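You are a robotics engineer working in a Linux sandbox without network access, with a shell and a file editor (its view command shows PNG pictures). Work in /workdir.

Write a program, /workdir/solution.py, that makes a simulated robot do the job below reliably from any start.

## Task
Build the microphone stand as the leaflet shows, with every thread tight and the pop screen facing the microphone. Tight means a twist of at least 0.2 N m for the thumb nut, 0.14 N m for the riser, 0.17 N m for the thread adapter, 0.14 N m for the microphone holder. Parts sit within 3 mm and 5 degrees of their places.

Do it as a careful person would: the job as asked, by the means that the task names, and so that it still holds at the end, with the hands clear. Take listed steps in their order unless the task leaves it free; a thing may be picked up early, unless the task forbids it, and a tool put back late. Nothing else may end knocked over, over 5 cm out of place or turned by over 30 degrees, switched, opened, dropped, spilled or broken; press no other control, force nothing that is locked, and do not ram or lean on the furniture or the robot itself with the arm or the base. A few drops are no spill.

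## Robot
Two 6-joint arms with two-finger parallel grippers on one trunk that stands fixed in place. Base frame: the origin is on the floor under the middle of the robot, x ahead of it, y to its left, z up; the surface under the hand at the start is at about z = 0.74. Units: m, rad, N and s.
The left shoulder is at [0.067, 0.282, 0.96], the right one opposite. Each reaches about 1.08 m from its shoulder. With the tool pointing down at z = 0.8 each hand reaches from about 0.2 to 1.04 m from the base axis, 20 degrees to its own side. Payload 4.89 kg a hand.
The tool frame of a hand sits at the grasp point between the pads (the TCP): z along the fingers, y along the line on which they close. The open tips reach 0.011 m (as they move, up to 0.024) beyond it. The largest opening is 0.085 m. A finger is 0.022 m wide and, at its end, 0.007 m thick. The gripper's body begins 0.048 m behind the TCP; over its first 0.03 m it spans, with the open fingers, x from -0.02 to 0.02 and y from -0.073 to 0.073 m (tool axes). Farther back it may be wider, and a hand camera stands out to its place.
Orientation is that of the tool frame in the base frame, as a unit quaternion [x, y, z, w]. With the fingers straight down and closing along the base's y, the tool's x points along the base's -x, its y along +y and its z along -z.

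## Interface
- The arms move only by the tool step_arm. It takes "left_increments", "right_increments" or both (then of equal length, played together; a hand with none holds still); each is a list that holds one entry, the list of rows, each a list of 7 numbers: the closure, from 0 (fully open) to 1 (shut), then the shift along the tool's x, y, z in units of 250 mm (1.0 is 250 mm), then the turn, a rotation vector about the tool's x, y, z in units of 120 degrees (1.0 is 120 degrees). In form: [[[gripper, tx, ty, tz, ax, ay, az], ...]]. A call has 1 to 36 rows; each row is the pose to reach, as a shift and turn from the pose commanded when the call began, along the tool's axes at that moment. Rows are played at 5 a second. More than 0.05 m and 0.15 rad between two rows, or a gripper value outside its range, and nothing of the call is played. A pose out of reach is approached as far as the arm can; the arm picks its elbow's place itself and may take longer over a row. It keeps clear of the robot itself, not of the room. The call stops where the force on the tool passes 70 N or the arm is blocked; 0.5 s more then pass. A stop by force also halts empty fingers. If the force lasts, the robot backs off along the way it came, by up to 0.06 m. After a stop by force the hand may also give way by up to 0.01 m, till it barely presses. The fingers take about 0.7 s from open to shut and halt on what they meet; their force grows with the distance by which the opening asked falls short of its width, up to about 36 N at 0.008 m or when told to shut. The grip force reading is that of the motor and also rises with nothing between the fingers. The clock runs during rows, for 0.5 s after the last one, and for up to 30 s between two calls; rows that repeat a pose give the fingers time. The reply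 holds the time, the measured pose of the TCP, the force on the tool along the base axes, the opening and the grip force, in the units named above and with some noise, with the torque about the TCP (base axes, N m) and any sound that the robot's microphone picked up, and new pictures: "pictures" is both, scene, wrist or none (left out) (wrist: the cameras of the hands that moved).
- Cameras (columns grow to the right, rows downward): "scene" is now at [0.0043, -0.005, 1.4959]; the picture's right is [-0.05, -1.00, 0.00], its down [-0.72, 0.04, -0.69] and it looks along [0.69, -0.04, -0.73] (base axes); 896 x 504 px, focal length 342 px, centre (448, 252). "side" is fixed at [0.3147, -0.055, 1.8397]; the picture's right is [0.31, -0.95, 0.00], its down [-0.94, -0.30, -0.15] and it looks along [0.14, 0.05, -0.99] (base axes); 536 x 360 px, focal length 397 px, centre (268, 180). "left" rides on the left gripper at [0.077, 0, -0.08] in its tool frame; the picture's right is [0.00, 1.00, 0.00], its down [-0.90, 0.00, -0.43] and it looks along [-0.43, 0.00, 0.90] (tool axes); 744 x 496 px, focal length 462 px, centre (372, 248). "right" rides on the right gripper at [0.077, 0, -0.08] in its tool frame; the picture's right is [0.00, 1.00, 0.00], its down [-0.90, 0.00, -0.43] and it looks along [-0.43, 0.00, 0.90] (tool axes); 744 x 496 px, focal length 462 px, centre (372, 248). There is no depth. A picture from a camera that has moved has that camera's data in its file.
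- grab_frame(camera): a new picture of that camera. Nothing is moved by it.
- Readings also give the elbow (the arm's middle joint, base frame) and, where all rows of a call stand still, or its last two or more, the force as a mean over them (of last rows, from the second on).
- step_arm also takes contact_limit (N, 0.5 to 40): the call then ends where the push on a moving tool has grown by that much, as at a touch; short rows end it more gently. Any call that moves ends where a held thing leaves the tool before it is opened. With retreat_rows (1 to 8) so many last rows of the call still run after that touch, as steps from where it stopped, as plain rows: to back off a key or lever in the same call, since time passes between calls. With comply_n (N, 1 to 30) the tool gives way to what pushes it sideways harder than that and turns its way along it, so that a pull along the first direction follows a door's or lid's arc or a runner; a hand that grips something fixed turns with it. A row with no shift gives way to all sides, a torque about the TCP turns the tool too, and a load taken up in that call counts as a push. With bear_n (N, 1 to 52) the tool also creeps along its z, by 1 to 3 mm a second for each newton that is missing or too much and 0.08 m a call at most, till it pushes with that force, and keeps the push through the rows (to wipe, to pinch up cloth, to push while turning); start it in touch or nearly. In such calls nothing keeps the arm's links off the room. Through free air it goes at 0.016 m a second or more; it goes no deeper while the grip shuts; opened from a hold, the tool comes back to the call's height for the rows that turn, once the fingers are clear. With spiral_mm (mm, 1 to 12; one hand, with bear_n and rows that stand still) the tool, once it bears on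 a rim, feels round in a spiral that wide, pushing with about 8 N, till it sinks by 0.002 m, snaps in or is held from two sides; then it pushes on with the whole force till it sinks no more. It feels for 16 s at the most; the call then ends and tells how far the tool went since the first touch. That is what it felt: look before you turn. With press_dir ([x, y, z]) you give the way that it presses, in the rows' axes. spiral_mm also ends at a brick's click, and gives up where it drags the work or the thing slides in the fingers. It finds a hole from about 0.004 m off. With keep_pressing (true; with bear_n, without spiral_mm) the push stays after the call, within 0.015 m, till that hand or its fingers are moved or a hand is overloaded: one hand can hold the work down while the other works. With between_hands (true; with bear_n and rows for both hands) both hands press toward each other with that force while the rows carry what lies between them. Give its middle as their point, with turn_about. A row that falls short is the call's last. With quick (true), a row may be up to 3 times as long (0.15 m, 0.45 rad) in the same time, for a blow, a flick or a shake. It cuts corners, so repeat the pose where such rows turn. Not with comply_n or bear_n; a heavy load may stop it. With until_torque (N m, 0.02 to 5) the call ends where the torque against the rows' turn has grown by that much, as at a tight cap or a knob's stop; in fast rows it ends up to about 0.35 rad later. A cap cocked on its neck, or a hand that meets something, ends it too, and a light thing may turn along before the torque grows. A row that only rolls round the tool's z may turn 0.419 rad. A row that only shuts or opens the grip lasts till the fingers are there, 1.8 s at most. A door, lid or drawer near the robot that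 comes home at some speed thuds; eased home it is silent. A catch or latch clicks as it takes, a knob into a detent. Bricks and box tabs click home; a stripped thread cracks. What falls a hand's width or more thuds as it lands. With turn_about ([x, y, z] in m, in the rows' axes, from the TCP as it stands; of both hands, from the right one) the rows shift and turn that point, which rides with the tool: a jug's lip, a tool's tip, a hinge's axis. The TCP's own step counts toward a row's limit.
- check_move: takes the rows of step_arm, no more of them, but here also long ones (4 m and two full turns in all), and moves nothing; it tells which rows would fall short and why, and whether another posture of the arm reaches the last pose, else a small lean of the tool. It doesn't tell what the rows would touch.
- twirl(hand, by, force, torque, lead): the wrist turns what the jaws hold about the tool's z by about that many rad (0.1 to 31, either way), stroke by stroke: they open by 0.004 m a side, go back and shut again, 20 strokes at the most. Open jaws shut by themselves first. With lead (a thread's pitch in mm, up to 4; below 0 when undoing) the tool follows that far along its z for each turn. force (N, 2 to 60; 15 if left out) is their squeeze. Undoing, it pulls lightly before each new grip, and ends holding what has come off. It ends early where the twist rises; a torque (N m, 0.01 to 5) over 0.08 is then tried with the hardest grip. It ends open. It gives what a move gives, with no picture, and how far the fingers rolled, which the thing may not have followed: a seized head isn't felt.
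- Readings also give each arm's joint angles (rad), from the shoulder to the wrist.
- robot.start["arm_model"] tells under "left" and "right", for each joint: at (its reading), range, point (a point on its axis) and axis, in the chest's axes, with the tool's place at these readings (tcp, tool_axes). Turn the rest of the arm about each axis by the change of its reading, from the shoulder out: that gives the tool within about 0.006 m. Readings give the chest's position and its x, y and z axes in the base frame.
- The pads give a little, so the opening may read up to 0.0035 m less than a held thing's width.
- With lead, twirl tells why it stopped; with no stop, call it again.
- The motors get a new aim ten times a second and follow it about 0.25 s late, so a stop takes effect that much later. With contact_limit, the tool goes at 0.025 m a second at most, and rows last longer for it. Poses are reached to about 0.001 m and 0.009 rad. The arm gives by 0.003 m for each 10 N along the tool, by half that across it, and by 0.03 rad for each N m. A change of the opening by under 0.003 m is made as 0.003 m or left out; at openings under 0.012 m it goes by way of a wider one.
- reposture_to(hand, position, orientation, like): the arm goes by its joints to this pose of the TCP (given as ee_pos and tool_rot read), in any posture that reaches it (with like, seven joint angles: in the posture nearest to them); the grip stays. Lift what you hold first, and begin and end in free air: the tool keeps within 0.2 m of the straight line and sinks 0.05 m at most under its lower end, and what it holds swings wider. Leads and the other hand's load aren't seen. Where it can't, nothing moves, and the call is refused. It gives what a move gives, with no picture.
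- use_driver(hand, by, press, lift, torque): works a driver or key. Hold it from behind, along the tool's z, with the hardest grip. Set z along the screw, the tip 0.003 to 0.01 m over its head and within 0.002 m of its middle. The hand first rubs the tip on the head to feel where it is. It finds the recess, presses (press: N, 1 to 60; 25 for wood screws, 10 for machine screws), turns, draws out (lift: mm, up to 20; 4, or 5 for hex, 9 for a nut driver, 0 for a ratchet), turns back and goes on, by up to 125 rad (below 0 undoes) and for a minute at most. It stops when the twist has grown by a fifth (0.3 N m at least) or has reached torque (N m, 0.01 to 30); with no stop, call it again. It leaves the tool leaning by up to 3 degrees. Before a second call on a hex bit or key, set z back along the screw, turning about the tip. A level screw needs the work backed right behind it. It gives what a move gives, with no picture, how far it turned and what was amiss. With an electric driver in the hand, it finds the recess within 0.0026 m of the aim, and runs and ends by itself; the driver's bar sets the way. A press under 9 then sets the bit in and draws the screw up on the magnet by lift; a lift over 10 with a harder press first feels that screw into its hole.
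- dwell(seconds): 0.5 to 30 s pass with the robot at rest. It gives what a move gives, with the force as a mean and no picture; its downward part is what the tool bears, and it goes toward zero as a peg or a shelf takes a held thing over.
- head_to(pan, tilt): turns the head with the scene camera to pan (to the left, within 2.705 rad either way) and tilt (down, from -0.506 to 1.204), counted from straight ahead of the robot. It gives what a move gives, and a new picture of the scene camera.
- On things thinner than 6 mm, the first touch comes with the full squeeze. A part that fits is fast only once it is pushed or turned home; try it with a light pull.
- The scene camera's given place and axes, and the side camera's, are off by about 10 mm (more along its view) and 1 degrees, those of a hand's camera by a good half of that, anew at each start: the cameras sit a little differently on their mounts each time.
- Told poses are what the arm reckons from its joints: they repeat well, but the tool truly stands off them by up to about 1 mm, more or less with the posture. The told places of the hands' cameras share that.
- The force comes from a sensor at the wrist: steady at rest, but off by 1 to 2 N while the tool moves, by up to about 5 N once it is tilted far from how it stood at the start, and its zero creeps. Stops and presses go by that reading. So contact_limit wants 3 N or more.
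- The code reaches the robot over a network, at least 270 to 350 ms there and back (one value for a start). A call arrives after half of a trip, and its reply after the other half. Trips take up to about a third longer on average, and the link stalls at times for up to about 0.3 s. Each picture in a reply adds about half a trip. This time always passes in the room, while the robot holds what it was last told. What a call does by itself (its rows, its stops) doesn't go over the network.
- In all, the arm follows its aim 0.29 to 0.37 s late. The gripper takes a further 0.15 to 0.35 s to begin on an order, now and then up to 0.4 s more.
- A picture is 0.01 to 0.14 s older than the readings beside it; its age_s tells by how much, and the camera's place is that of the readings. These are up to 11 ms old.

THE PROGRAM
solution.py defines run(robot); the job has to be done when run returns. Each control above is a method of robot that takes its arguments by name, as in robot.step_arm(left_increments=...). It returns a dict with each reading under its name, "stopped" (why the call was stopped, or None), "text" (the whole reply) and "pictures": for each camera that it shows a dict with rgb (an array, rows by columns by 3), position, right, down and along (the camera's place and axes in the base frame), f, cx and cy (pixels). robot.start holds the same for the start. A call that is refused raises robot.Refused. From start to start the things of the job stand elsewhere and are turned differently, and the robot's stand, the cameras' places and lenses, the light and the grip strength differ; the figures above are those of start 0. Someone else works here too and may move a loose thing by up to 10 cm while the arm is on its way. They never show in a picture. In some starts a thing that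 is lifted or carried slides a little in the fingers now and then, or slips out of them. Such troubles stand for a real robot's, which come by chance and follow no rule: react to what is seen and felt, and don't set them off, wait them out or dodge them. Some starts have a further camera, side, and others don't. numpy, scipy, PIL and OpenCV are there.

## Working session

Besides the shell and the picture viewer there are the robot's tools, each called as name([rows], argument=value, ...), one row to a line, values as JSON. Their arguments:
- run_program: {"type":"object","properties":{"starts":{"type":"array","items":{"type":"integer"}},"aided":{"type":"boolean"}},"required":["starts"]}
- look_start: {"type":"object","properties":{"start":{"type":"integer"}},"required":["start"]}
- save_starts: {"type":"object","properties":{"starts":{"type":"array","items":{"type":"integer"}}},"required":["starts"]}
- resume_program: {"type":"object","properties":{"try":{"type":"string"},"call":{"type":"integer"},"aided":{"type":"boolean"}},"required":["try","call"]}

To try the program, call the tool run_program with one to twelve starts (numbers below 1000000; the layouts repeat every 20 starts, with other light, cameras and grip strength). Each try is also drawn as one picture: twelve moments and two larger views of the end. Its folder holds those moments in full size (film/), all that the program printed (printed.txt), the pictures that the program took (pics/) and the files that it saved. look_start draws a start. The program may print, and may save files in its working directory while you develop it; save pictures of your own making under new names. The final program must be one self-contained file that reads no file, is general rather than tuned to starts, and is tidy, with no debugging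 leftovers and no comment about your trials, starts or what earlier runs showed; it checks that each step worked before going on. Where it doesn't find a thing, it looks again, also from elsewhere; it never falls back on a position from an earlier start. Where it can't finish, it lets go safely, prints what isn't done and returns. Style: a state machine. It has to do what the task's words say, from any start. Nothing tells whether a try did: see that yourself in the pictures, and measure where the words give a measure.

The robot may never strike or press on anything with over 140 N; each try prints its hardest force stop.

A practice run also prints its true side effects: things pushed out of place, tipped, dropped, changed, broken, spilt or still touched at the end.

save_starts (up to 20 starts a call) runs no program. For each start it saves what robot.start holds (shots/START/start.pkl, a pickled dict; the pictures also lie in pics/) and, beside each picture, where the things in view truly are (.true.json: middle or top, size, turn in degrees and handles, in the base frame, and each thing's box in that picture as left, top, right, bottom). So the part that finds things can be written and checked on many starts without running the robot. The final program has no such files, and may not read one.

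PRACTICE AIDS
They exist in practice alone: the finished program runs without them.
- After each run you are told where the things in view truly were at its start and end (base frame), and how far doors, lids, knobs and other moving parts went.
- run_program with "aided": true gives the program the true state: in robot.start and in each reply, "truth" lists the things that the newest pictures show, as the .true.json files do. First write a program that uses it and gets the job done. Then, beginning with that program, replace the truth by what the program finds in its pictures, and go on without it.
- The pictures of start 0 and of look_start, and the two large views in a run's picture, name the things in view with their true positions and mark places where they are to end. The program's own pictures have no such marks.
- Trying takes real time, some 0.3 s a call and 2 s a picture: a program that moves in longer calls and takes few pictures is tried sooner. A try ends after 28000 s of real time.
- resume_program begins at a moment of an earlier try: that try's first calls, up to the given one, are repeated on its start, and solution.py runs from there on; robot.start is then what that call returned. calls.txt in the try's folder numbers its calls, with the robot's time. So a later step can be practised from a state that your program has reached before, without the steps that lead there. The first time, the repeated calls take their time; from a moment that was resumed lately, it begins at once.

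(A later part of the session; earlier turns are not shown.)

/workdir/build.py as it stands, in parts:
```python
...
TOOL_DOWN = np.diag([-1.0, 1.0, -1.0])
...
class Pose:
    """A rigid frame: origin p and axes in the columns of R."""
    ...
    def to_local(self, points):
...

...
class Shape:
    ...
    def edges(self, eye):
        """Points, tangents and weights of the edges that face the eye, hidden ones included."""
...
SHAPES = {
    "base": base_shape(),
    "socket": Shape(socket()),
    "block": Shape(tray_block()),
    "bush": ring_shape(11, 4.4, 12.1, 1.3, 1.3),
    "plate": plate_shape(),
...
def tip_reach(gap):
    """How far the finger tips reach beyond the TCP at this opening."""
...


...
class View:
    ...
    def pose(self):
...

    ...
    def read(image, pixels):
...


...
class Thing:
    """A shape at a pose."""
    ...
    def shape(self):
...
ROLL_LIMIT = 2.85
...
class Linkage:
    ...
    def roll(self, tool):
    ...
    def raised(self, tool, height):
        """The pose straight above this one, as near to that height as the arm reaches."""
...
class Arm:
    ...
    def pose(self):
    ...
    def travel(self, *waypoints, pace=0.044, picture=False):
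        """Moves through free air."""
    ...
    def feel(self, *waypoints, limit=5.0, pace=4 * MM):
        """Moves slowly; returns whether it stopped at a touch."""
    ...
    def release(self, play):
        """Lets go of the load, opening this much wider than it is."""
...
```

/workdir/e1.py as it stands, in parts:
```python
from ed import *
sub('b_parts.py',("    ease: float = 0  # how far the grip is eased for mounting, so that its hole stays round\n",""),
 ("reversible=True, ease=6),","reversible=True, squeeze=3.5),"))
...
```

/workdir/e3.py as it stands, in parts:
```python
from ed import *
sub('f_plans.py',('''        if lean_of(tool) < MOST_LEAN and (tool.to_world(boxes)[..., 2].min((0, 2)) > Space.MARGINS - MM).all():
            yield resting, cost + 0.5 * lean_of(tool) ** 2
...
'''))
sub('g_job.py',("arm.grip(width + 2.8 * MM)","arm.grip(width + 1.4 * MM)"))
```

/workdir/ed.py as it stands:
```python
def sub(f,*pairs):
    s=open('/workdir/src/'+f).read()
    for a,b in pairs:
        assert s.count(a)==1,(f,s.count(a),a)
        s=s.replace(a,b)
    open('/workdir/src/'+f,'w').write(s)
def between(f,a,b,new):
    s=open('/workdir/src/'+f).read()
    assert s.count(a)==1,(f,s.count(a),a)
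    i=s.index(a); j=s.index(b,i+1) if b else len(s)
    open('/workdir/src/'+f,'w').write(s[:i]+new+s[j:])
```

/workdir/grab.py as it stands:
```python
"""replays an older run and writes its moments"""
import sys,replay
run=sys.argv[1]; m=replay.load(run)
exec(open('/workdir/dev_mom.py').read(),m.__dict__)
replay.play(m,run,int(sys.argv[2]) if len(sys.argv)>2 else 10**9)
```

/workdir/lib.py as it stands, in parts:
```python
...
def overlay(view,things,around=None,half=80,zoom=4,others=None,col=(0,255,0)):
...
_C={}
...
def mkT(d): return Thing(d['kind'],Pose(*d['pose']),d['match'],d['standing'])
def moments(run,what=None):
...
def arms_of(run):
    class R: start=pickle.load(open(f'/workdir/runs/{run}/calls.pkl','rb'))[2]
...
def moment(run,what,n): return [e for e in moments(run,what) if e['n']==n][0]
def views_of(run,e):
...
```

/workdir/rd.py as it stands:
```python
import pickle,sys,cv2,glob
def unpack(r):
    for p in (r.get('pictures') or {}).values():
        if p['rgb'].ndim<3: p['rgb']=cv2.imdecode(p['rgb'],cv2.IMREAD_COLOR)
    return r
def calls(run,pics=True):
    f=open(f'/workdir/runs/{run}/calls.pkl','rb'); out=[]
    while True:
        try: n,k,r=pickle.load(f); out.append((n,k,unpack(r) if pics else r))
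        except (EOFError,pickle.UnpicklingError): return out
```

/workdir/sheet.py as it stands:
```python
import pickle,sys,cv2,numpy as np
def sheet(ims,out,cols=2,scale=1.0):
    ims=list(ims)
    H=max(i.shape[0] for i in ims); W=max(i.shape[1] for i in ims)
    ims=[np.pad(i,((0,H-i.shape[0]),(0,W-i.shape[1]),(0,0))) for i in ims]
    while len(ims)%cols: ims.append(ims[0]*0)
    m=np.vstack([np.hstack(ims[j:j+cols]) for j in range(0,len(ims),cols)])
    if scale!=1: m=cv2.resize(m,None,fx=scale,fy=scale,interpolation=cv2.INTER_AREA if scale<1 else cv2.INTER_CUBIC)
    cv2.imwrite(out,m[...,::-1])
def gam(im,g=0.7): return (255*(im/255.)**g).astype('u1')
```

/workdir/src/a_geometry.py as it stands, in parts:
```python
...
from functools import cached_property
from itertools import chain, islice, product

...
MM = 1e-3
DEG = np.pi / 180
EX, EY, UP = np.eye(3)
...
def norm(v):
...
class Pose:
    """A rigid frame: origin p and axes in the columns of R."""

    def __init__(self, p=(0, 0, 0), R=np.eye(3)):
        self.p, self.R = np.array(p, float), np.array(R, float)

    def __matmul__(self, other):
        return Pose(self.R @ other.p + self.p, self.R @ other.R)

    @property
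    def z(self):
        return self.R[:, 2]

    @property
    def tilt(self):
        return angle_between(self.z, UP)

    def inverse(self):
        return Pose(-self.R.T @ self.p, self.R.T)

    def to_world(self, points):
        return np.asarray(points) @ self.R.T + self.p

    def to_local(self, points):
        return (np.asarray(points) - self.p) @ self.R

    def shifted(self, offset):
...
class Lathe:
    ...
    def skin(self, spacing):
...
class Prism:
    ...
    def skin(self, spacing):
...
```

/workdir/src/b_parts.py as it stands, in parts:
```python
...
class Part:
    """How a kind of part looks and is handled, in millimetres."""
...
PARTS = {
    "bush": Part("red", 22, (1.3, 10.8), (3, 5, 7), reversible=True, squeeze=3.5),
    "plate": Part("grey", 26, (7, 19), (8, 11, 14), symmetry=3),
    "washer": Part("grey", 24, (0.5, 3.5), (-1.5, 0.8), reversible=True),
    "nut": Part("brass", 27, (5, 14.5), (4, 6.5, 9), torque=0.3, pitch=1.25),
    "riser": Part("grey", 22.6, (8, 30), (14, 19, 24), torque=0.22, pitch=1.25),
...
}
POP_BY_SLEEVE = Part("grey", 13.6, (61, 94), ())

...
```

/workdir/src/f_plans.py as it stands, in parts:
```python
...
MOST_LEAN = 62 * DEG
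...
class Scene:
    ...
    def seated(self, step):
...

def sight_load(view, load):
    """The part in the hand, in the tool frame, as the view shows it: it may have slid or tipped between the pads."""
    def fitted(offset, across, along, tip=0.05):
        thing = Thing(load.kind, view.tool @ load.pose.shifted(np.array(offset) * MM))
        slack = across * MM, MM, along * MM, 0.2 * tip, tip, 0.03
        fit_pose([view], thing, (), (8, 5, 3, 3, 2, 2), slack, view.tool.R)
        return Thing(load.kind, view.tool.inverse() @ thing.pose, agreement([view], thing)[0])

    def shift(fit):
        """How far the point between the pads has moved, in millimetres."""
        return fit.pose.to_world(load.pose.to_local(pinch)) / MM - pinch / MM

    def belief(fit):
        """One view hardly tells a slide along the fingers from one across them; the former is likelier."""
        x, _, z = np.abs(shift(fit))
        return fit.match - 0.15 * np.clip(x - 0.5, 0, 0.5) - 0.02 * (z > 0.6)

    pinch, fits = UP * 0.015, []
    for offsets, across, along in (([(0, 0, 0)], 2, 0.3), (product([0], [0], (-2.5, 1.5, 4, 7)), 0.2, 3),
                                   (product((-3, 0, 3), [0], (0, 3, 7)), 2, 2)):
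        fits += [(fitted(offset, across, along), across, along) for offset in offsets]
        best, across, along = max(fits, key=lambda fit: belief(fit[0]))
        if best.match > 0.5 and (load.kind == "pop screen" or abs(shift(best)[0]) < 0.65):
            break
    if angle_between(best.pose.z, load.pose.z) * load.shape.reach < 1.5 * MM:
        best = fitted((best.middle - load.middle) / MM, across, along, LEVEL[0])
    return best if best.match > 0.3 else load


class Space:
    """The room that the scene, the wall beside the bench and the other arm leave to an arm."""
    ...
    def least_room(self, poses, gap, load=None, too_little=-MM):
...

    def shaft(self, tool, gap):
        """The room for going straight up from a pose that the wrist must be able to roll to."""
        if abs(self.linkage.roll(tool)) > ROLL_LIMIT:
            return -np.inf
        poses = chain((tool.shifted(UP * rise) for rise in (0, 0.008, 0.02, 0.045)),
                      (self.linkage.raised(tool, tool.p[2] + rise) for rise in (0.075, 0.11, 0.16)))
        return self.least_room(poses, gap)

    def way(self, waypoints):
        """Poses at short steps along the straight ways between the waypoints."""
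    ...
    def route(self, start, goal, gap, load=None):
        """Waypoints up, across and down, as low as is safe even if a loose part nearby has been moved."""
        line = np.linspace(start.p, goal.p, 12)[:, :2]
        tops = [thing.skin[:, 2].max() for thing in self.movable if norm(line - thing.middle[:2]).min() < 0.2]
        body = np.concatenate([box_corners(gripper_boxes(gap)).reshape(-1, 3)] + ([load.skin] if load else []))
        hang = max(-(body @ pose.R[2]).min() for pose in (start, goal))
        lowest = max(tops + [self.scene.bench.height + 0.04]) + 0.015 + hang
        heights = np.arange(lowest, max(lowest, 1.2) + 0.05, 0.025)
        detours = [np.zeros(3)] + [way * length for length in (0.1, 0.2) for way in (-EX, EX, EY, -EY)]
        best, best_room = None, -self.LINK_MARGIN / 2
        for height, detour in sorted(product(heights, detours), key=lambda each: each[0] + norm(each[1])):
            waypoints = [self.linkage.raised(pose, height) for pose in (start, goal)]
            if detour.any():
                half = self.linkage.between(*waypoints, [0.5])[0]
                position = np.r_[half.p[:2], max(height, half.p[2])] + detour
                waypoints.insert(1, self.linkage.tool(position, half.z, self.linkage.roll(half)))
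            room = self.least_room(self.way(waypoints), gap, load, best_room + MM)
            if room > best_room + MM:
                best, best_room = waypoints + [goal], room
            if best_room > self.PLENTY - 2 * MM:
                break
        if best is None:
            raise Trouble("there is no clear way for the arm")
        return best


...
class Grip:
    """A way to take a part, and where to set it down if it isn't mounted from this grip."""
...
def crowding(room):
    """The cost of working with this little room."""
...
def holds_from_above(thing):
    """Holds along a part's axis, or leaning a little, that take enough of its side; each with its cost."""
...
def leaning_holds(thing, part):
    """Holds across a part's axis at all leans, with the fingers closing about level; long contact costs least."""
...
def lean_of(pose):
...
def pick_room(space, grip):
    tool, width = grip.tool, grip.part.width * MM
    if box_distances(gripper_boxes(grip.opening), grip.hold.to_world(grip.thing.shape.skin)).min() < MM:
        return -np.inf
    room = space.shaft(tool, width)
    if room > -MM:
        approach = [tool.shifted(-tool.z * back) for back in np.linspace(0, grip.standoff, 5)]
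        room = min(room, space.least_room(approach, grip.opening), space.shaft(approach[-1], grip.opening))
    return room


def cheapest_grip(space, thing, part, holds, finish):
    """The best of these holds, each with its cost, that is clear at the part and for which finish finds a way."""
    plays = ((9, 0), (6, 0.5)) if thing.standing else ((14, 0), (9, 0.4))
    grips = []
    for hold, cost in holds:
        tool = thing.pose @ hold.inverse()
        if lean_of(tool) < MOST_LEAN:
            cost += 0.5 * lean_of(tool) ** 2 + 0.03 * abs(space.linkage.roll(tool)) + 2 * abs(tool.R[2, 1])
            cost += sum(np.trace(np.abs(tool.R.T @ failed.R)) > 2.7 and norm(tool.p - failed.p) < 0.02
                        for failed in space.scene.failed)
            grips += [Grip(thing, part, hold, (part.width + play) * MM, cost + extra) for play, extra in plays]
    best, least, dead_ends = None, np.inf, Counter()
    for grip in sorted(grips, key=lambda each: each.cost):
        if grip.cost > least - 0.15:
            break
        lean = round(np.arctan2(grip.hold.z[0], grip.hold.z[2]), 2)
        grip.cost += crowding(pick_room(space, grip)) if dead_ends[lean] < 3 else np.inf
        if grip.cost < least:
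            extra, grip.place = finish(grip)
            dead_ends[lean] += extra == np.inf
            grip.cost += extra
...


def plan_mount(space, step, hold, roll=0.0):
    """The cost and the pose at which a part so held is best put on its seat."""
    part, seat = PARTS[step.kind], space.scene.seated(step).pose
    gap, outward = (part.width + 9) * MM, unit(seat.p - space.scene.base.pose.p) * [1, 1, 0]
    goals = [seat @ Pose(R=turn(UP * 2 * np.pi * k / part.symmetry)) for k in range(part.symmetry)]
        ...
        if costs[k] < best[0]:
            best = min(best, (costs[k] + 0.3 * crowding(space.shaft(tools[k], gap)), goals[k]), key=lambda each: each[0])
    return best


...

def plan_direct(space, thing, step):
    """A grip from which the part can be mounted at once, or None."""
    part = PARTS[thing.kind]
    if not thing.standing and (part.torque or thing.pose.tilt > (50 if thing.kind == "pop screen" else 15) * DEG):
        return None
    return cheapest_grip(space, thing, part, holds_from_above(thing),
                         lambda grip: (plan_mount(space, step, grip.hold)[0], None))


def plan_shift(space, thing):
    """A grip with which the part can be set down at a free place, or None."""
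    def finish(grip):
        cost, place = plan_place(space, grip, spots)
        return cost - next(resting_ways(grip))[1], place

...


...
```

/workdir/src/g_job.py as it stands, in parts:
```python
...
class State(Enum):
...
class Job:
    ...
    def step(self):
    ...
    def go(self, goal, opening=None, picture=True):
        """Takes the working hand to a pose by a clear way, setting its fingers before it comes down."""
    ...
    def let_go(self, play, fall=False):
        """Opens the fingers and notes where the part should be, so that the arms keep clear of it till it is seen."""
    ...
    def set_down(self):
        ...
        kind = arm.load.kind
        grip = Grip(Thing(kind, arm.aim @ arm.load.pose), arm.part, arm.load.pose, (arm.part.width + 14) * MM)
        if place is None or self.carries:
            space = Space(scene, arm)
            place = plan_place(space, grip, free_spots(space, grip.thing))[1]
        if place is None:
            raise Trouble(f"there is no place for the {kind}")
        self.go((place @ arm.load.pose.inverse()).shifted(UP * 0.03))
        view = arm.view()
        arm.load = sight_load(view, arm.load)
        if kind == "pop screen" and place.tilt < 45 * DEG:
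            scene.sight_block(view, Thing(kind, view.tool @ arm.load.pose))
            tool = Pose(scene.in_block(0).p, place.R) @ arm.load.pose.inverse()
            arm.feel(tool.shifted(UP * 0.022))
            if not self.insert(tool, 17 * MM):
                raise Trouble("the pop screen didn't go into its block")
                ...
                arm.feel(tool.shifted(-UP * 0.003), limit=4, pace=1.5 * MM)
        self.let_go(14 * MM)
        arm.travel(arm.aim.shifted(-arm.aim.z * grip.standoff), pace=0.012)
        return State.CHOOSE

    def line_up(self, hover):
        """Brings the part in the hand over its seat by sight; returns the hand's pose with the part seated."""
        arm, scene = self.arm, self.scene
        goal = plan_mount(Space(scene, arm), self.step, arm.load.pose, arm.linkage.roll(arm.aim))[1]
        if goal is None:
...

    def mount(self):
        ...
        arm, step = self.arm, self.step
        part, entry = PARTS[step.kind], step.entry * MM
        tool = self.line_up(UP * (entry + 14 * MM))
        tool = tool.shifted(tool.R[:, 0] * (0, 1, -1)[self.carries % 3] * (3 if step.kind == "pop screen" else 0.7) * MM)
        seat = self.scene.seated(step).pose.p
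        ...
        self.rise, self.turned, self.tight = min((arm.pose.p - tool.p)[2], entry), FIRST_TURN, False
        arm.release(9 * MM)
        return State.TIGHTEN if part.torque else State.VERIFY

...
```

View /workdir/v.png

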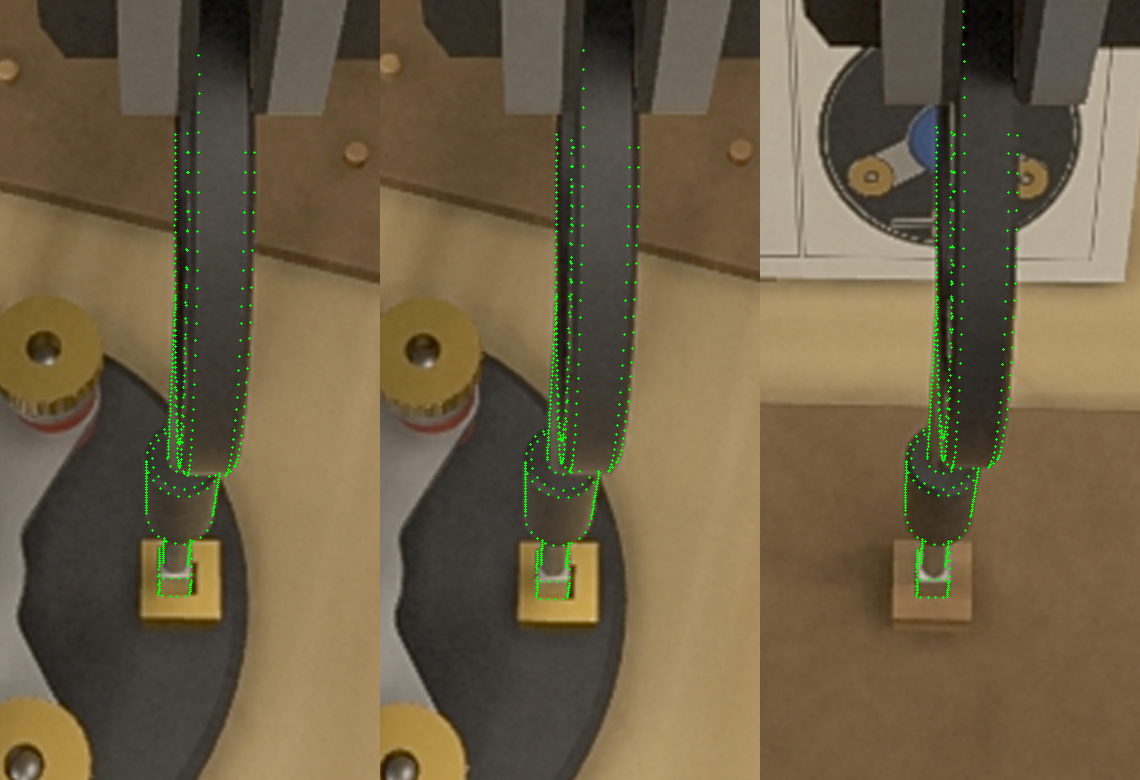

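```bash
cd /workdir && export OMP_NUM_THREADS=1; (for s in 21 25 29; do python3 grab.py 016_start$s; done) > a.txt 2>&1 &
cd /workdir; (for s in 27 32 33; do python3 grab.py 016_start$s; done) > b.txt 2>&1 &
cd /workdir; python3 - <<'EOF'
from lib import *
arms=arms_of('016_start29'); L=arms[1].linkage
print(L.upper,L.fore,L.hand,L.neck,L.wrist,L.offset,L.shoulder)
for x in (.8,.85,.88,.9,.92,.94,.96):
    print(x,[round(L.raised(Pose([x,y,.8],TOOL_DOWN),1.3).p[2],3) for y in (-.1,-.15,-.25,-.35)])
EOF
sleep 420; cat a.txt b.txt
```

```text
0.4249915086034008 0.3920072489833079 0.24207974999999998 0.09995296 0.12704550365912207 0.13399914000000002 [ 0.06 -0.42  0.96]
0.8 [np.float64(1.13), np.float64(1.16), np.float64(1.2), np.float64(1.22)]
0.85 [np.float64(1.04), np.float64(1.08), np.float64(1.13), np.float64(1.15)]
0.88 [np.float64(0.97), np.float64(1.01), np.float64(1.07), np.float64(1.1)]
0.9 [np.float64(0.9), np.float64(0.96), np.float64(1.03), np.float64(1.06)]
0.92 [np.float64(0.8), np.float64(0.89), np.float64(0.98), np.float64(1.01)]
0.94 [np.float64(0.8), np.float64(0.8), np.float64(0.91), np.float64(0.96)]
0.96 [np.float64(0.8), np.float64(0.8), np.float64(0.8), np.float64(0.88)]
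mount: the bush has slipped out of the fingers
mount: the nut didn't go onto its place
the stand is built
pick: the fingers didn't close on the bush
pick: the bush isn't where it was seen
the stand is built
mount: the bush has slipped out of the fingers
pick: the fingers didn't close on the bush
pick: the bush has slipped out of the fingers
the stand is built
pick: the windscreen isn't where it was seen
the stand is built
mount: the bush has slipped out of the fingers
pick: the bush isn't where it was seen
verify: the bush isn't on its place
pick: the nut has slipped out of the fingers
the stand is built
pick: the nut isn't where it was seen
the stand is built
```

```bash
cd /workdir && cat exp_a.py exp_1.py; ls runs; grep -h 'TROUBLE' runs/016_start{21,25,27,29,32,33}/log.txt; grep -B14 -A22 "nut didn't go onto" runs/016_start21/log.txt | cut -c1-200
```

```text
import os as _os
START=int(_os.getcwd().split('start')[-1])
def only(*kinds):
    STEPS[:]=[s for k in kinds for s in [x for x in STEPS if x.kind==k][:1]]
def pop_trials(times):
    only('pop screen'); count=[0]
    old_ver=Job.verify
    def verify(self):
        r=old_ver(self); sc=self.scene
        if sc.done and count[0]<times:
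            count[0]+=1; sc.done=0; self.steadied=0; arm=self.arm
            s=sc.seated(STEPS[0]).pose; self.go(arm.linkage.tool(np.r_[s.p[:2],1.07],-UP,arm.linkage.roll(arm.aim)*0.4))
            t=fit_socketed([arm.view()],s,sc.things); say('   LEAN',turn_vector(s.R.T@t.pose.R)/DEG,t.match,true_of('pop screen',sc.seated(STEPS[0]).middle)); sc.loose.append(t)
        return r
    Job.verify=verify
def drops(kinds,tilt=0,times=1):
    """opens the fingers in the lift, and puts a part down again instead of mounting it"""
    rng=np.random.default_rng(START); dropped=Counter(); todo=list(kinds)
    def promote():
        k=next(i for i,s in enumerate(STEPS) if s.kind==todo[0]); STEPS.insert(0,STEPS.pop(k))
    promote()
    untouched=[]; start=[None]; old_pick=Job.pick
    def pick(self): start[0]=self.grip.tool.p; return old_pick(self)
    Job.pick=pick
    def fenced(old): return lambda space,thing,*a: None if thing.kind==todo[0] and any(norm(thing.middle-p)<.004 for p in untouched) else old(space,thing,*a)
    globals().update(plan_direct=fenced(plan_direct),plan_shift=fenced(plan_shift))
    old_mount=Job.mount; old_down=Job.set_down
    def mount(self):
        arm=self.arm; k=arm.load.kind
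        if dropped[k]<times:
            dropped[k]+=1; sc=self.scene; untouched[:]=[t.middle for t in sc.loose if t.kind==k]
            way=unit((sc.base.pose.p-arm.aim.p)*[1,1,0]); far=rng.uniform(0,.08); tip=rng.uniform(-1,1)*tilt*DEG
            goal=Pose(arm.aim.p+way*far+UP*rng.uniform(0,.04),arm.aim.R@turn(EY*tip)); sp=Space(sc,arm)
            while sp.room(goal,.06,arm.load)<.008 or sp.room(goal.shifted(way*.03),.06,arm.load)<.008: goal=goal.shifted(UP*.01)
            self.go(goal,picture=False); say('   DROP',k,(goal.p-start[0])*1e3,tip/DEG)
            load,arm.load=arm.load,None; o=arm.opening; arm.opening=arm.part.width*MM+14*MM; arm.travel(arm.aim.shifted(way*.03+UP*.01),pace=.012); arm.grip(o); arm.load=load
            raise Trouble('dropped')
        say('   RECOVERED',k,'tries',self.tries)
        self.carries=1; old_down(self); del todo[0]; self.tries=self.searched=0; self.scene.failed.clear()
        if not todo: return State.FINISH
        promote()
        return State.CHOOSE
    Job.mount=mount
    old_fin=Job.finish
    def finish(self):
        if len(todo)>1 and self.scene and not self.arm.load:
            say('!! GAVE UP',todo[0]); del todo[0]; promote(); self.tries=self.searched=0; self.scene.failed.clear(); return State.CHOOSE
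        return old_fin(self)
    Job.finish=finish
import dataclasses
if START in (4,6,10,13,1):
    if START in (6,13): PARTS['washer']=dataclasses.replace(PARTS['washer'],squeeze=3.5)
    drops(['washer'],30,6)
elif START in (2,): drops(['collar'],30,5)
elif START in (3,): drops(['riser'],30,5)
else:
    FENCE_PLAY={17:2.8,0:2.0,7:3.6,9:2.8,11:2.0}[START]*MM; pop_trials(8)
002_start0
003_start0
004_start0
005_start0
006_start0
007_start0
007_start1
007_start2
007_start3
007_start4
007_start5
007_start6
007_start7
007_start8
007_start9
008_start10
008_start11
008_start12
008_start13
008_start14
008_start15
008_start16
008_start17
008_start18
008_start19
009_start0
010_start0
011_start0
011_start11
011_start17
011_start3
012_start0
012_start1
012_start11
012_start17
012_start2
012_start3
012_start4
012_start5
012_start6
012_start7
012_start8
012_start9
013_start0
013_start1
013_start10
013_start12
013_start17
013_start2
013_start3
013_start4
013_start6
013_start7
013_start8
013_start9
014_start1
014_start10
014_start12
014_start13
014_start14
014_start15
014_start17
014_start2
014_start3
014_start4
014_start6
014_start8
015_start0
015_start1
015_start10
015_start11
015_start13
015_start17
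015_start2
015_start3
015_start4
015_start6
015_start7
015_start9
016_start21
016_start22
016_start24
016_start25
016_start26
016_start27
016_start28
016_start29
016_start30
016_start32
016_start33
016_start34
!! #86 TROUBLE in mount: the bush has slipped out of the fingers
!! #215 TROUBLE in mount: the nut didn't go onto its place
!! #73 TROUBLE in pick: the fingers didn't close on the bush
!! #118 TROUBLE in pick: the bush isn't where it was seen
!! #285 TROUBLE in pick: the windscreen isn't where it was seen
!! #30 TROUBLE in mount: the bush has slipped out of the fingers
!! #45 TROUBLE in pick: the fingers didn't close on the bush
!! #106 TROUBLE in pick: the bush has slipped out of the fingers
!! #39 TROUBLE in mount: the bush has slipped out of the fingers
!! #42 TROUBLE in pick: the bush isn't where it was seen
!! #86 TROUBLE in verify: the bush isn't on its place
!! #209 TROUBLE in pick: the nut has slipped out of the fingers
!! #176 TROUBLE in pick: the nut isn't where it was seen
   base True  [ 1.  -0.3 -0.3] 0.26 m 0.89
   survey 0.74,0.23 3 new  | gone  | missing {}
#203 t1050 PICK l 12:nut try 2
   plan nut:S0@0.738,0.229/90 cost 0.3 lean 0 roll -0.3 open 36 tip 4.0 
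   loose True [0.1 0.3 0. ] 0.0 m 0.74 of 0.9 tone 0.96
   grip 19.0 26.5 28.0 [ 0.4 -0.1 -0. ] [ 0.4 -0.2  0.4]
   feel False [ 0.2 -0.2  0.6] [ 0.   0.  -0.8] gap 26
#209 t1070 MOUNT l 12:nut try 2
   base True  [-0.6  0.3  0.7] -0.2 m 0.88
   load [-0.2 -0.  -0.1] tilt [-0. -0. -0.] m 0.82  at [ 0.3 -0.  27.8] 
   feel False [-0.1  0.5  0.3] [ 0.3 -0.1  0. ] gap 26
   feel True [-0.2  0.4  8.6] [ 0.1 -0.4  0.8] gap 26
   screw [-0.1 -1.2 -0.2] [-0.5 -0.9  3.2] [0.05, 0.0, 0.0] 
   held False 1.1 [0.57, -0.29, -0.66]
!! #215 TROUBLE in mount: the nut didn't go onto its place
#215 t1087 RECOVER l 12:nut try 3
   feel False [ 0.  -0.1 -0.1] [ 0.2 -0.2 -0.7] gap 26
   grip 19.0 25.5 26.2 [ 0.  -0.1 -0.1] [ 0.  -0.2 -0.5]
#217 t1092 MOUNT l 12:nut try 3
   base True  [ 0.2  0.1 -0.1] -0.15 m 0.88
   load [1.2 0.  0. ] tilt [-0.   5.9  0. ] m 0.87  at [ 1.5  0.  27.8] 
   base True  [ 0.2  0.1 -0.1] -0.02 m 0.88
   load [ 0. -0.  0.] tilt [-0.  0.  0.] m 0.88  at [ 1.5  0.  27.9] 
   feel False [-0.3  0.4 -0.1] [ 0.4 -0.5 -0.4] gap 26
   feel True [0.5 0.8 6.3] [ 1.1 -0.1  1. ] gap 26
   screw [ 0.1 -0.3 -0.7] [-6.7  7.6  3.5] [0.32, 0.14, 0.02] 
   held True 0.0 [-5.72, 6.52, -0.44]
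#226 t1121 TIGHTEN l 12:nut try 3
   twirl (15.533, False) [-0.6  2.1 -2.7] gap 39 fingers rolled: 15.533 | strokes: 6
   twirl (15.708, False) [-0.2  0.2 -2.4] gap 39 fingers rolled: 15.708 | strokes: 6
   twirl (3.543, True) [ 0.4 -0.1 -0.3] gap 39 fingers rolled: 3.543 | strokes: 4 | stopped: the twist at the wrist rose to the torque asked for
#230 t1286 VERIFY l 12:nut try 3
   base True  [-0.7  0.4 -0.2] 0.82 m 0.88
   seated [-0.1  0.1  0.4] m 0.8 tone 0.83 col [-0.5  0.1]
#232 t1296 PICK r 13:riser 
   plan ris:90@0.553,-0.233/79 cost 4.3 lean 20 roll -0.2 open 37 tip 23.2 -> 0.55,-0.11 tilt 90
   loose True [1.2 0.5 0.7] 0.43 m 0.76 of 0.79 tone 0.94
```

```bash
cd /workdir && python3 - <<'EOF'
from ed import *
sub('f_plans.py',
('''def sight_load(view, load):''','''def slide_room(load, gap):
    """How far a load may have slid along the fingers without falling out."""
    return np.clip(tip_reach(gap) - load.skin[:, 2].min(), 6 * MM, 22 * MM)


def sight_load(view, load):'''),
('''    pinch, fits = UP * 0.015, []
    for offsets, across, along in (([(0, 0, 0)], 2, 0.3), (product([0], [0], (-2.5, 1.5, 4, 7)), 0.2, 3),
                                   (product((-3, 0, 3), [0], (0, 3, 7)), 2, 2)):
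        fits += [(fitted(offset, across, along), across, along) for offset in offsets]
        best, across, along = max(fits, key=lambda fit: belief(fit[0]))
        if best.match > 0.5 and (load.kind == "pop screen" or abs(shift(best)[0]) < 0.65):
            break
''','''    pinch, fits = UP * 0.015, []
    slides = np.arange(-2.5, slide_room(load, view.gap) / MM, 3.5)
    anywhere = [*product((-3, 0, 3), [0], (0, 3, 7)), *np.outer(slides, view.tool.R[2] * [-1, 0, -1])]
    for offsets, across, along in (([(0, 0, 0)], 2, 0.3), (np.outer(slides, UP), 0.2, 3), (anywhere, 2, 2)):
        fits += [(fitted(offset, across, along), across, along) for offset in offsets]
        best, across, along = max(fits, key=lambda fit: belief(fit[0]))
        if best.match > 0.5 and (len(fits) > 1 if load.kind == "pop screen" else abs(shift(best)[0]) < 0.65):
            break
'''),
('''    def shaft(self, tool, gap):
        """The room for going straight up from a pose that the wrist must be able to roll to."""
        if abs(self.linkage.roll(tool)) > ROLL_LIMIT:
            return -np.inf
        poses = chain((tool.shifted(UP * rise) for rise in (0, 0.008, 0.02, 0.045)),
                      (self.linkage.raised(tool, tool.p[2] + rise) for rise in (0.075, 0.11, 0.16)))
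        return self.least_room(poses, gap)
''','''    def shaft(self, tool, gap, lift=0.045):
        """The room for going straight up from a pose, which the arm must be able to do by the lift at least."""
        if abs(self.linkage.roll(tool)) > ROLL_LIMIT:
            return -np.inf
        return self.least_room((tool.shifted(UP * rise) if rise <= lift else self.linkage.raised(tool, tool.p[2] + rise)
                                for rise in (0, 0.008, 0.02, 0.032, 0.045, 0.075, 0.11, 0.16)), gap)
'''),
('''        line = np.linspace(start.p, goal.p, 12)[:, :2]
''','''        load = load and Thing(load.kind, load.pose.shifted(UP * slide_room(load, gap) / 2))
        line = np.linspace(start.p, goal.p, 12)[:, :2]
'''),
('''    room = space.shaft(tool, width)
''','''    room = space.shaft(tool, width, 0.032)
'''),
('''space.shaft(approach[-1], grip.opening))''','''space.shaft(approach[-1], grip.opening, 0))'''),
('''    @property
    def standoff(self):
        """How far back along the fingers their tips are well clear of the part."""
        return tip_reach(self.opening) - self.hold.to_world(self.thing.shape.skin)[:, 2].min() + 0.02

''','''    @property
    def standoff(self):
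        return standoff(Thing(self.thing.kind, self.hold), self.opening)


def standoff(load, opening):
    """How far back along the fingers their tips are well clear of a part between them."""
    return tip_reach(opening) - load.skin[:, 2].min() + 0.02

'''),
('''        lean = round(np.arctan2(grip.hold.z[0], grip.hold.z[2]), 2)
        grip.cost += crowding(pick_room(space, grip)) if dead_ends[lean] < 3 else np.inf
''','''        attitude = tuple(np.round(grip.hold.R if part.symmetry == 2 else grip.hold.z[::2], 2).ravel())
        grip.cost += crowding(pick_room(space, grip)) if dead_ends[attitude] < 3 else np.inf
'''),
('''dead_ends[lean] += extra''','''dead_ends[attitude] += extra'''),
('''def plan_mount(space, step, hold, roll=0.0):
    """The cost and the pose at which a part so held is best put on its seat."""
    part, seat = PARTS[step.kind], space.scene.seated(step).pose
''','''def plan_mount(space, step, part, hold, roll=0.0):
    """The cost and the pose at which a part so held is best put on its seat."""
    seat = space.scene.seated(step).pose
'''),
('''            best = min(best, (costs[k] + 0.3 * crowding(space.shaft(tools[k], gap)), goals[k]), key=lambda each: each[0])
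''','''            room = space.shaft(tools[k], gap) if lean_of(tools[k]) < MOST_LEAN else -np.inf
            if part is POP_BY_SLEEVE and room > -MM:
                back = tools[k].shifted(-tools[k].z * standoff(Thing(step.kind, hold), gap))
                room = min(room, space.least_room(space.way([tools[k], back]), gap), space.shaft(back, gap, 0))
            best = min(best, (costs[k] + 0.3 * crowding(room), goals[k]), key=lambda each: each[0])
'''))
between('f_plans.py','def plan_direct(space, thing, step):','def plan_shift','''def plan_direct(space, thing, step):
    """A grip from which the part can be mounted at once, or None."""
    def finish(grip):
        return plan_mount(space, step, grip.part, grip.hold)[0], None

    part, grip = PARTS[thing.kind], None
    if thing.standing or (not part.torque and thing.pose.tilt < (50 if thing.kind == "pop screen" else 15) * DEG):
        grip = cheapest_grip(space, thing, part, holds_from_above(thing), finish)
    if grip is None and thing.kind == "pop screen":
        grip = cheapest_grip(space, thing, POP_BY_SLEEVE, leaning_holds(thing, POP_BY_SLEEVE), finish)
    return grip


''')
sub('b_parts.py',('''POP_BY_SLEEVE = Part("grey", 13.6, (61, 94), ())''','''POP_BY_SLEEVE = Part("grey", 13.6, (61, 94), (), symmetry=2)'''))
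sub('a_geometry.py',('import chain, islice','import islice'))
sub('g_job.py',
('''        grip = Grip(Thing(kind, arm.aim @ arm.load.pose), arm.part, arm.load.pose, (arm.part.width + 14) * MM)
        if place is None or self.carries:
            space = Space(scene, arm)
''','''        if place is None or self.carries:
            space = Space(scene, arm)
            grip = Grip(Thing(kind, arm.aim @ arm.load.pose), arm.part, arm.load.pose, (arm.part.width + 14) * MM)
'''),
('''        self.go((place @ arm.load.pose.inverse()).shifted(UP * 0.03))
        view = arm.view()
        arm.load = sight_load(view, arm.load)
        if kind == "pop screen" and place.tilt < 45 * DEG:
''','''        in_block = kind == "pop screen" and place.tilt < 45 * DEG
        self.go((place @ arm.load.pose.inverse()).shifted(UP * (0.045 if in_block else 0.03)))
        view = arm.view()
        arm.load = sight_load(view, arm.load)
        if in_block:
'''),
('''            arm.feel(tool.shifted(UP * 0.022))
''','''            arm.feel(tool.shifted(UP * 0.035), tool.shifted(UP * 0.022))
'''),
('''        self.let_go(14 * MM)
        arm.travel(arm.aim.shifted(-arm.aim.z * grip.standoff), pace=0.012)
''','''        back = standoff(arm.load, (arm.part.width + 14) * MM)
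        self.let_go(14 * MM)
        arm.travel(arm.aim.shifted(-arm.aim.z * back), pace=0.012)
'''),
('''self.step, arm.load.pose, arm.linkage.roll(arm.aim))[1]''','''self.step, arm.part, arm.load.pose, arm.linkage.roll(arm.aim))[1]'''),
('''        part, entry = PARTS[step.kind], step.entry * MM
        tool = self.line_up(UP * (entry + 14 * MM))
''','''        part, entry = arm.part, step.entry * MM
        tool = self.line_up(UP * (entry + 8 * MM + slide_room(arm.load, arm.gap)))
'''),
('''        arm.release(9 * MM)
        return State.TIGHTEN''','''        back = standoff(arm.load, arm.gap + 9 * MM)
        arm.release(9 * MM)
        if part is POP_BY_SLEEVE:
            arm.travel(arm.aim.shifted(-arm.aim.z * back), pace=0.012)
        return State.TIGHTEN'''))
EOF
grep -n 'chain' src/*.py; cat > t19.py <<'EOF'
from lib import *
import lib
old={}; exec(compile(''.join(open(f).read() for f in sorted(glob.glob('src_v3/*.py'))),'o','exec'),sys.modules.setdefault('oldsol',type(sys)('oldsol')).__dict__); O=sys.modules['oldsol']
for run in sys.argv[1:]:
    for e in moments(run,'sight_load'):
        load=mkT(e['thing']); v=views_of(run,e)[0]; a=sight_load(v,load); b=O.sight_load(v,O.Thing(load.kind,O.Pose(load.pose.p,load.pose.R),load.match))
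        if load.kind=='pop screen' and abs(load.pose.p[2])>.2 or norm(a.pose.p-b.pose.p)>.3*MM: print(run,e['n'],load.kind,'new',(a.pose.p-load.pose.p)*1e3,round(a.match,2),'old',(b.pose.p-load.pose.p)*1e3,round(b.match,2),flush=True)
    lib._C.clear()
EOF
export OMP_NUM_THREADS=1; python3 t19.py 016_start{21,24,25,27} > a.txt 2>&1 & cd /workdir; python3 t19.py 016_start{29,32,33,34} > b.txt 2>&1; wait; cat a.txt b.txt
```

```text
016_start21 373 pop screen new [-0.08 -0.39 -0.5 ] 0.79 old [-0.37 -0.4  -0.01] 0.79
016_start24 256 windscreen new [-0.59 -0.1  -0.51] 0.76 old [-0.06 -0.14 -0.37] 0.85
016_start24 268 pop screen new [ 0.1  -0.07 14.81] 0.79 old [-0.4  -0.29  0.  ] 0.58
016_start24 269 pop screen new [ 1.6   0.7  10.47] 0.78 old [ 2.75  0.32 -0.01] 0.62
016_start24 270 pop screen new [2.36 1.53 0.02] 0.7 old [2.36 1.53 0.02] 0.7
016_start24 274 pop screen new [ 1.33  0.45 -0.  ] 0.59 old [ 1.33  0.45 -0.  ] 0.59
016_start24 278 pop screen new [ 0.06 -0.11 -1.09] 0.65 old [ 0.1  -0.12 -0.02] 0.65
016_start24 282 pop screen new [ 0.01 -0.49  0.55] 0.71 old [ 0.29 -0.48 -0.01] 0.72
016_start24 293 pop screen new [-0.03  0.19 -4.66] 0.69 old [-1.23  0.13  0.01] 0.7
016_start24 304 pop screen new [-0.22 -0.2   0.02] 0.72 old [-0.22 -0.2   0.02] 0.72
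016_start24 315 pop screen new [-0.66 -0.18  0.02] 0.72 old [-0.66 -0.18  0.02] 0.72
016_start24 326 pop screen new [-0.    0.48 10.95] 0.56 old [ 0.73  0.47 -0.  ] 0.6
016_start24 337 pop screen new [ 0.52  2.94 13.63] 0.65 old [1.46 0.8  0.02] 0.38
016_start24 348 pop screen new [1.62 2.67 8.9 ] 0.65 old [ 1.69  2.24 -0.01] 0.58
016_start24 359 pop screen new [ 2.89  1.12 -0.03] 0.64 old [ 2.89  1.12 -0.03] 0.64
016_start24 370 pop screen new [0.03 0.23 0.77] 0.63 old [0.22 0.23 0.02] 0.63
016_start24 381 pop screen new [-0.01 -0.57 12.63] 0.69 old [ 0.1  -0.57  0.02] 0.63
016_start24 390 pop screen new [0.   0.17 8.69] 0.73 old [ 2.33  0.23 -0.04] 0.7
016_start25 143 washer new [-1.12  0.05  0.77] 0.87 old [-0.68  0.05  0.13] 0.84
016_start25 361 pop screen new [ 0.61 -0.59 -0.05] 0.63 old [ 0.61 -0.59 -0.05] 0.63
016_start27 309 pop screen new [ 0.01 -0.35  3.21] 0.65 old [ 1.22 -0.38  0.09] 0.64
016_start29 328 pop screen new [ 0.02  0.19 -0.63] 0.84 old [-0.41  0.16 -0.05] 0.84
016_start29 347 pop screen new [ 0.02  0.06 -0.51] 0.84 old [-0.32  0.05 -0.04] 0.84
016_start29 366 pop screen new [-0.01  0.02 -0.49] 0.81 old [-0.41  0.01 -0.05] 0.84
016_start29 385 pop screen new [ 0.05  0.7  -0.42] 0.84 old [-0.2   0.69 -0.12] 0.84
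016_start29 404 pop screen new [ 0.02 -0.54 -0.57] 0.85 old [-0.34 -0.53 -0.13] 0.86
016_start29 423 pop screen new [-0.02 -0.08 -1.2 ] 0.81 old [-0.91 -0.09 -0.04] 0.84
016_start29 442 pop screen new [ 0.02 -0.03 -1.26] 0.84 old [-0.98 -0.09 -0.01] 0.87
016_start29 461 pop screen new [ 0.02 -0.04 -0.76] 0.83 old [-0.59 -0.05 -0.01] 0.85
016_start29 480 pop screen new [3.26 0.02 4.07] 0.65 old [ 0.09 -0.02 -0.02] 0.54
016_start29 503 pop screen new [-0.01  0.18 -0.36] 0.88 old [-0.25  0.15 -0.03] 0.89
016_start29 578 pop screen new [-0.34  0.1  -0.08] 0.81 old [-0.34  0.1  -0.08] 0.81
016_start32 377 pop screen new [0.41 0.08 0.  ] 0.62 old [0.41 0.08 0.  ] 0.62
016_start33 325 pop screen new [ 0.01 -0.4   2.29] 0.73 old [ 1.14 -0.36 -0.  ] 0.75
016_start34 184 nut new [ 0.89 -0.08 -3.29] 0.45 old [-1.69 -0.04  0.6 ] 0.52
```

```bash
cd /workdir && python3 - <<'EOF'
from ed import *
sub('f_plans.py',
('''        return fit.match - 0.15 * np.clip(x - 0.5, 0, 0.5) - 0.02 * (z > 0.6)

    pinch, fits = UP * 0.015, []
''','''        return fit.match - 0.15 * np.clip(x - (1.5 if slim else 0.5), 0, 0.5) - (0.06 if slim else 0.02) * (z > 0.6)

    pinch, fits, slim = UP * 0.015, [], load.kind == "pop screen"
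'''),
('''(len(fits) > 1 if load.kind == "pop screen" else abs(shift(best)[0]) < 0.65):''','''not slim and abs(shift(best)[0]) < 0.65:'''))
EOF
sed -i 's/if load.kind==.pop screen. and abs(load.pose.p\[2\])>.2 or/if (run[-2:]!="24" or e["n"]<270) and (load.kind=="pop screen" and abs(load.pose.p[2])>.2 or/; s/>.3\*MM: print/>.3*MM): print/' t19.py
export OMP_NUM_THREADS=1; python3 t19.py 016_start{24,27,29,33} > a.txt 2>&1 & cd /workdir; cat > t20.py <<'EOF'
from lib import *
import lib
run='016_start24'; e=moment(run,'sight_load',256); load=mkT(e['thing']); v=views_of(run,e)[0]
t=Thing(load.kind,v.tool@load.pose); eye=t.pose.to_local(v.pose.p); p,_,w=t.shape.edges(eye); print(Counter(zip(np.round(norm(p[:,:2])*1e3,1),np.round(p[:,2]*1e3,1),w)).most_common(14))
a=sight_load(v,load); cv2.imwrite('v.png',overlay(v,[Thing(a.kind,v.tool@a.pose)],half=160,zoom=2.5)[...,::-1])
exec(compile(''.join(open(f).read() for f in sorted(glob.glob('src_v3/*.py'))),'o','exec'),sys.modules.setdefault('oldsol',type(sys)('oldsol')).__dict__); O=sys.modules['oldsol']
p,_,w=O.SHAPES['windscreen'].edges(eye); print(Counter(zip(np.round(norm(p[:,:2])*1e3,1),np.round(p[:,2]*1e3,1),w)).most_common(14))
EOF
python3 t20.py | sed 's/np.float64//g'; wait; cat a.txt
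```

```text
[(((17.0), (0.0), (1.0)), 30), (((24.8), (1.0), (1.0)), 30), (((17.0), (29.0), (1.0)), 30), (((20.7), (37.0), (1.0)), 26), (((24.8), (29.3), (1.0)), 16), (((24.8), (2.0), (1.0)), 2), (((24.8), (4.0), (1.0)), 2), (((24.8), (6.1), (1.0)), 2), (((24.8), (8.1), (1.0)), 2), (((24.8), (10.1), (1.0)), 2), (((24.8), (12.1), (1.0)), 2), (((24.8), (14.1), (1.0)), 2), (((24.8), (16.2), (1.0)), 2), (((24.8), (18.2), (1.0)), 2)]
[(((17.0), (0.0), (1.0)), 30), (((24.8), (1.0), (1.0)), 30), (((17.0), (29.0), (1.0)), 30), (((20.7), (37.0), (1.0)), 26), (((24.8), (29.3), (1.0)), 16), (((24.8), (2.0), (1.0)), 2), (((24.8), (4.0), (1.0)), 2), (((24.8), (6.1), (1.0)), 2), (((24.8), (8.1), (1.0)), 2), (((24.8), (10.1), (1.0)), 2), (((24.8), (12.1), (1.0)), 2), (((24.8), (14.1), (1.0)), 2), (((24.8), (16.2), (1.0)), 2), (((24.8), (18.2), (1.0)), 2)]
016_start24 256 windscreen new [-0.59 -0.1  -0.51] 0.76 old [-0.06 -0.14 -0.37] 0.85
016_start24 268 pop screen new [ 0.37 -0.05 14.41] 0.79 old [-0.4  -0.29  0.  ] 0.58
016_start24 269 pop screen new [ 1.6   0.7  10.47] 0.78 old [ 2.75  0.32 -0.01] 0.62
016_start27 309 pop screen new [ 1.22 -0.38  0.09] 0.64 old [ 1.22 -0.38  0.09] 0.64
016_start29 328 pop screen new [-0.13  0.18 -0.43] 0.85 old [-0.41  0.16 -0.05] 0.84
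016_start29 347 pop screen new [ 0.02  0.06 -0.51] 0.84 old [-0.32  0.05 -0.04] 0.84
016_start29 385 pop screen new [-0.78  0.68  0.29] 0.89 old [-0.2   0.69 -0.12] 0.84
016_start29 404 pop screen new [ 0.02 -0.54 -0.57] 0.85 old [-0.34 -0.53 -0.13] 0.86
016_start29 423 pop screen new [-0.73 -0.09 -0.3 ] 0.84 old [-0.91 -0.09 -0.04] 0.84
016_start29 442 pop screen new [-0.27 -0.04 -0.89] 0.84 old [-0.98 -0.09 -0.01] 0.87
016_start29 461 pop screen new [ 0.02 -0.04 -0.76] 0.83 old [-0.59 -0.05 -0.01] 0.85
016_start29 480 pop screen new [ 5.39 -0.01  6.26] 0.85 old [ 0.09 -0.02 -0.02] 0.54
016_start29 503 pop screen new [-0.64  0.15  0.43] 0.87 old [-0.25  0.15 -0.03] 0.89
016_start29 522 pop screen new [-0.91 -0.74  0.43] 0.87 old [-0.11 -0.71 -0.15] 0.83
016_start29 578 pop screen new [-0.34  0.1  -0.08] 0.81 old [-0.34  0.1  -0.08] 0.81
016_start33 325 pop screen new [ 1.23 -0.36 -0.06] 0.75 old [ 1.14 -0.36 -0.  ] 0.75
```

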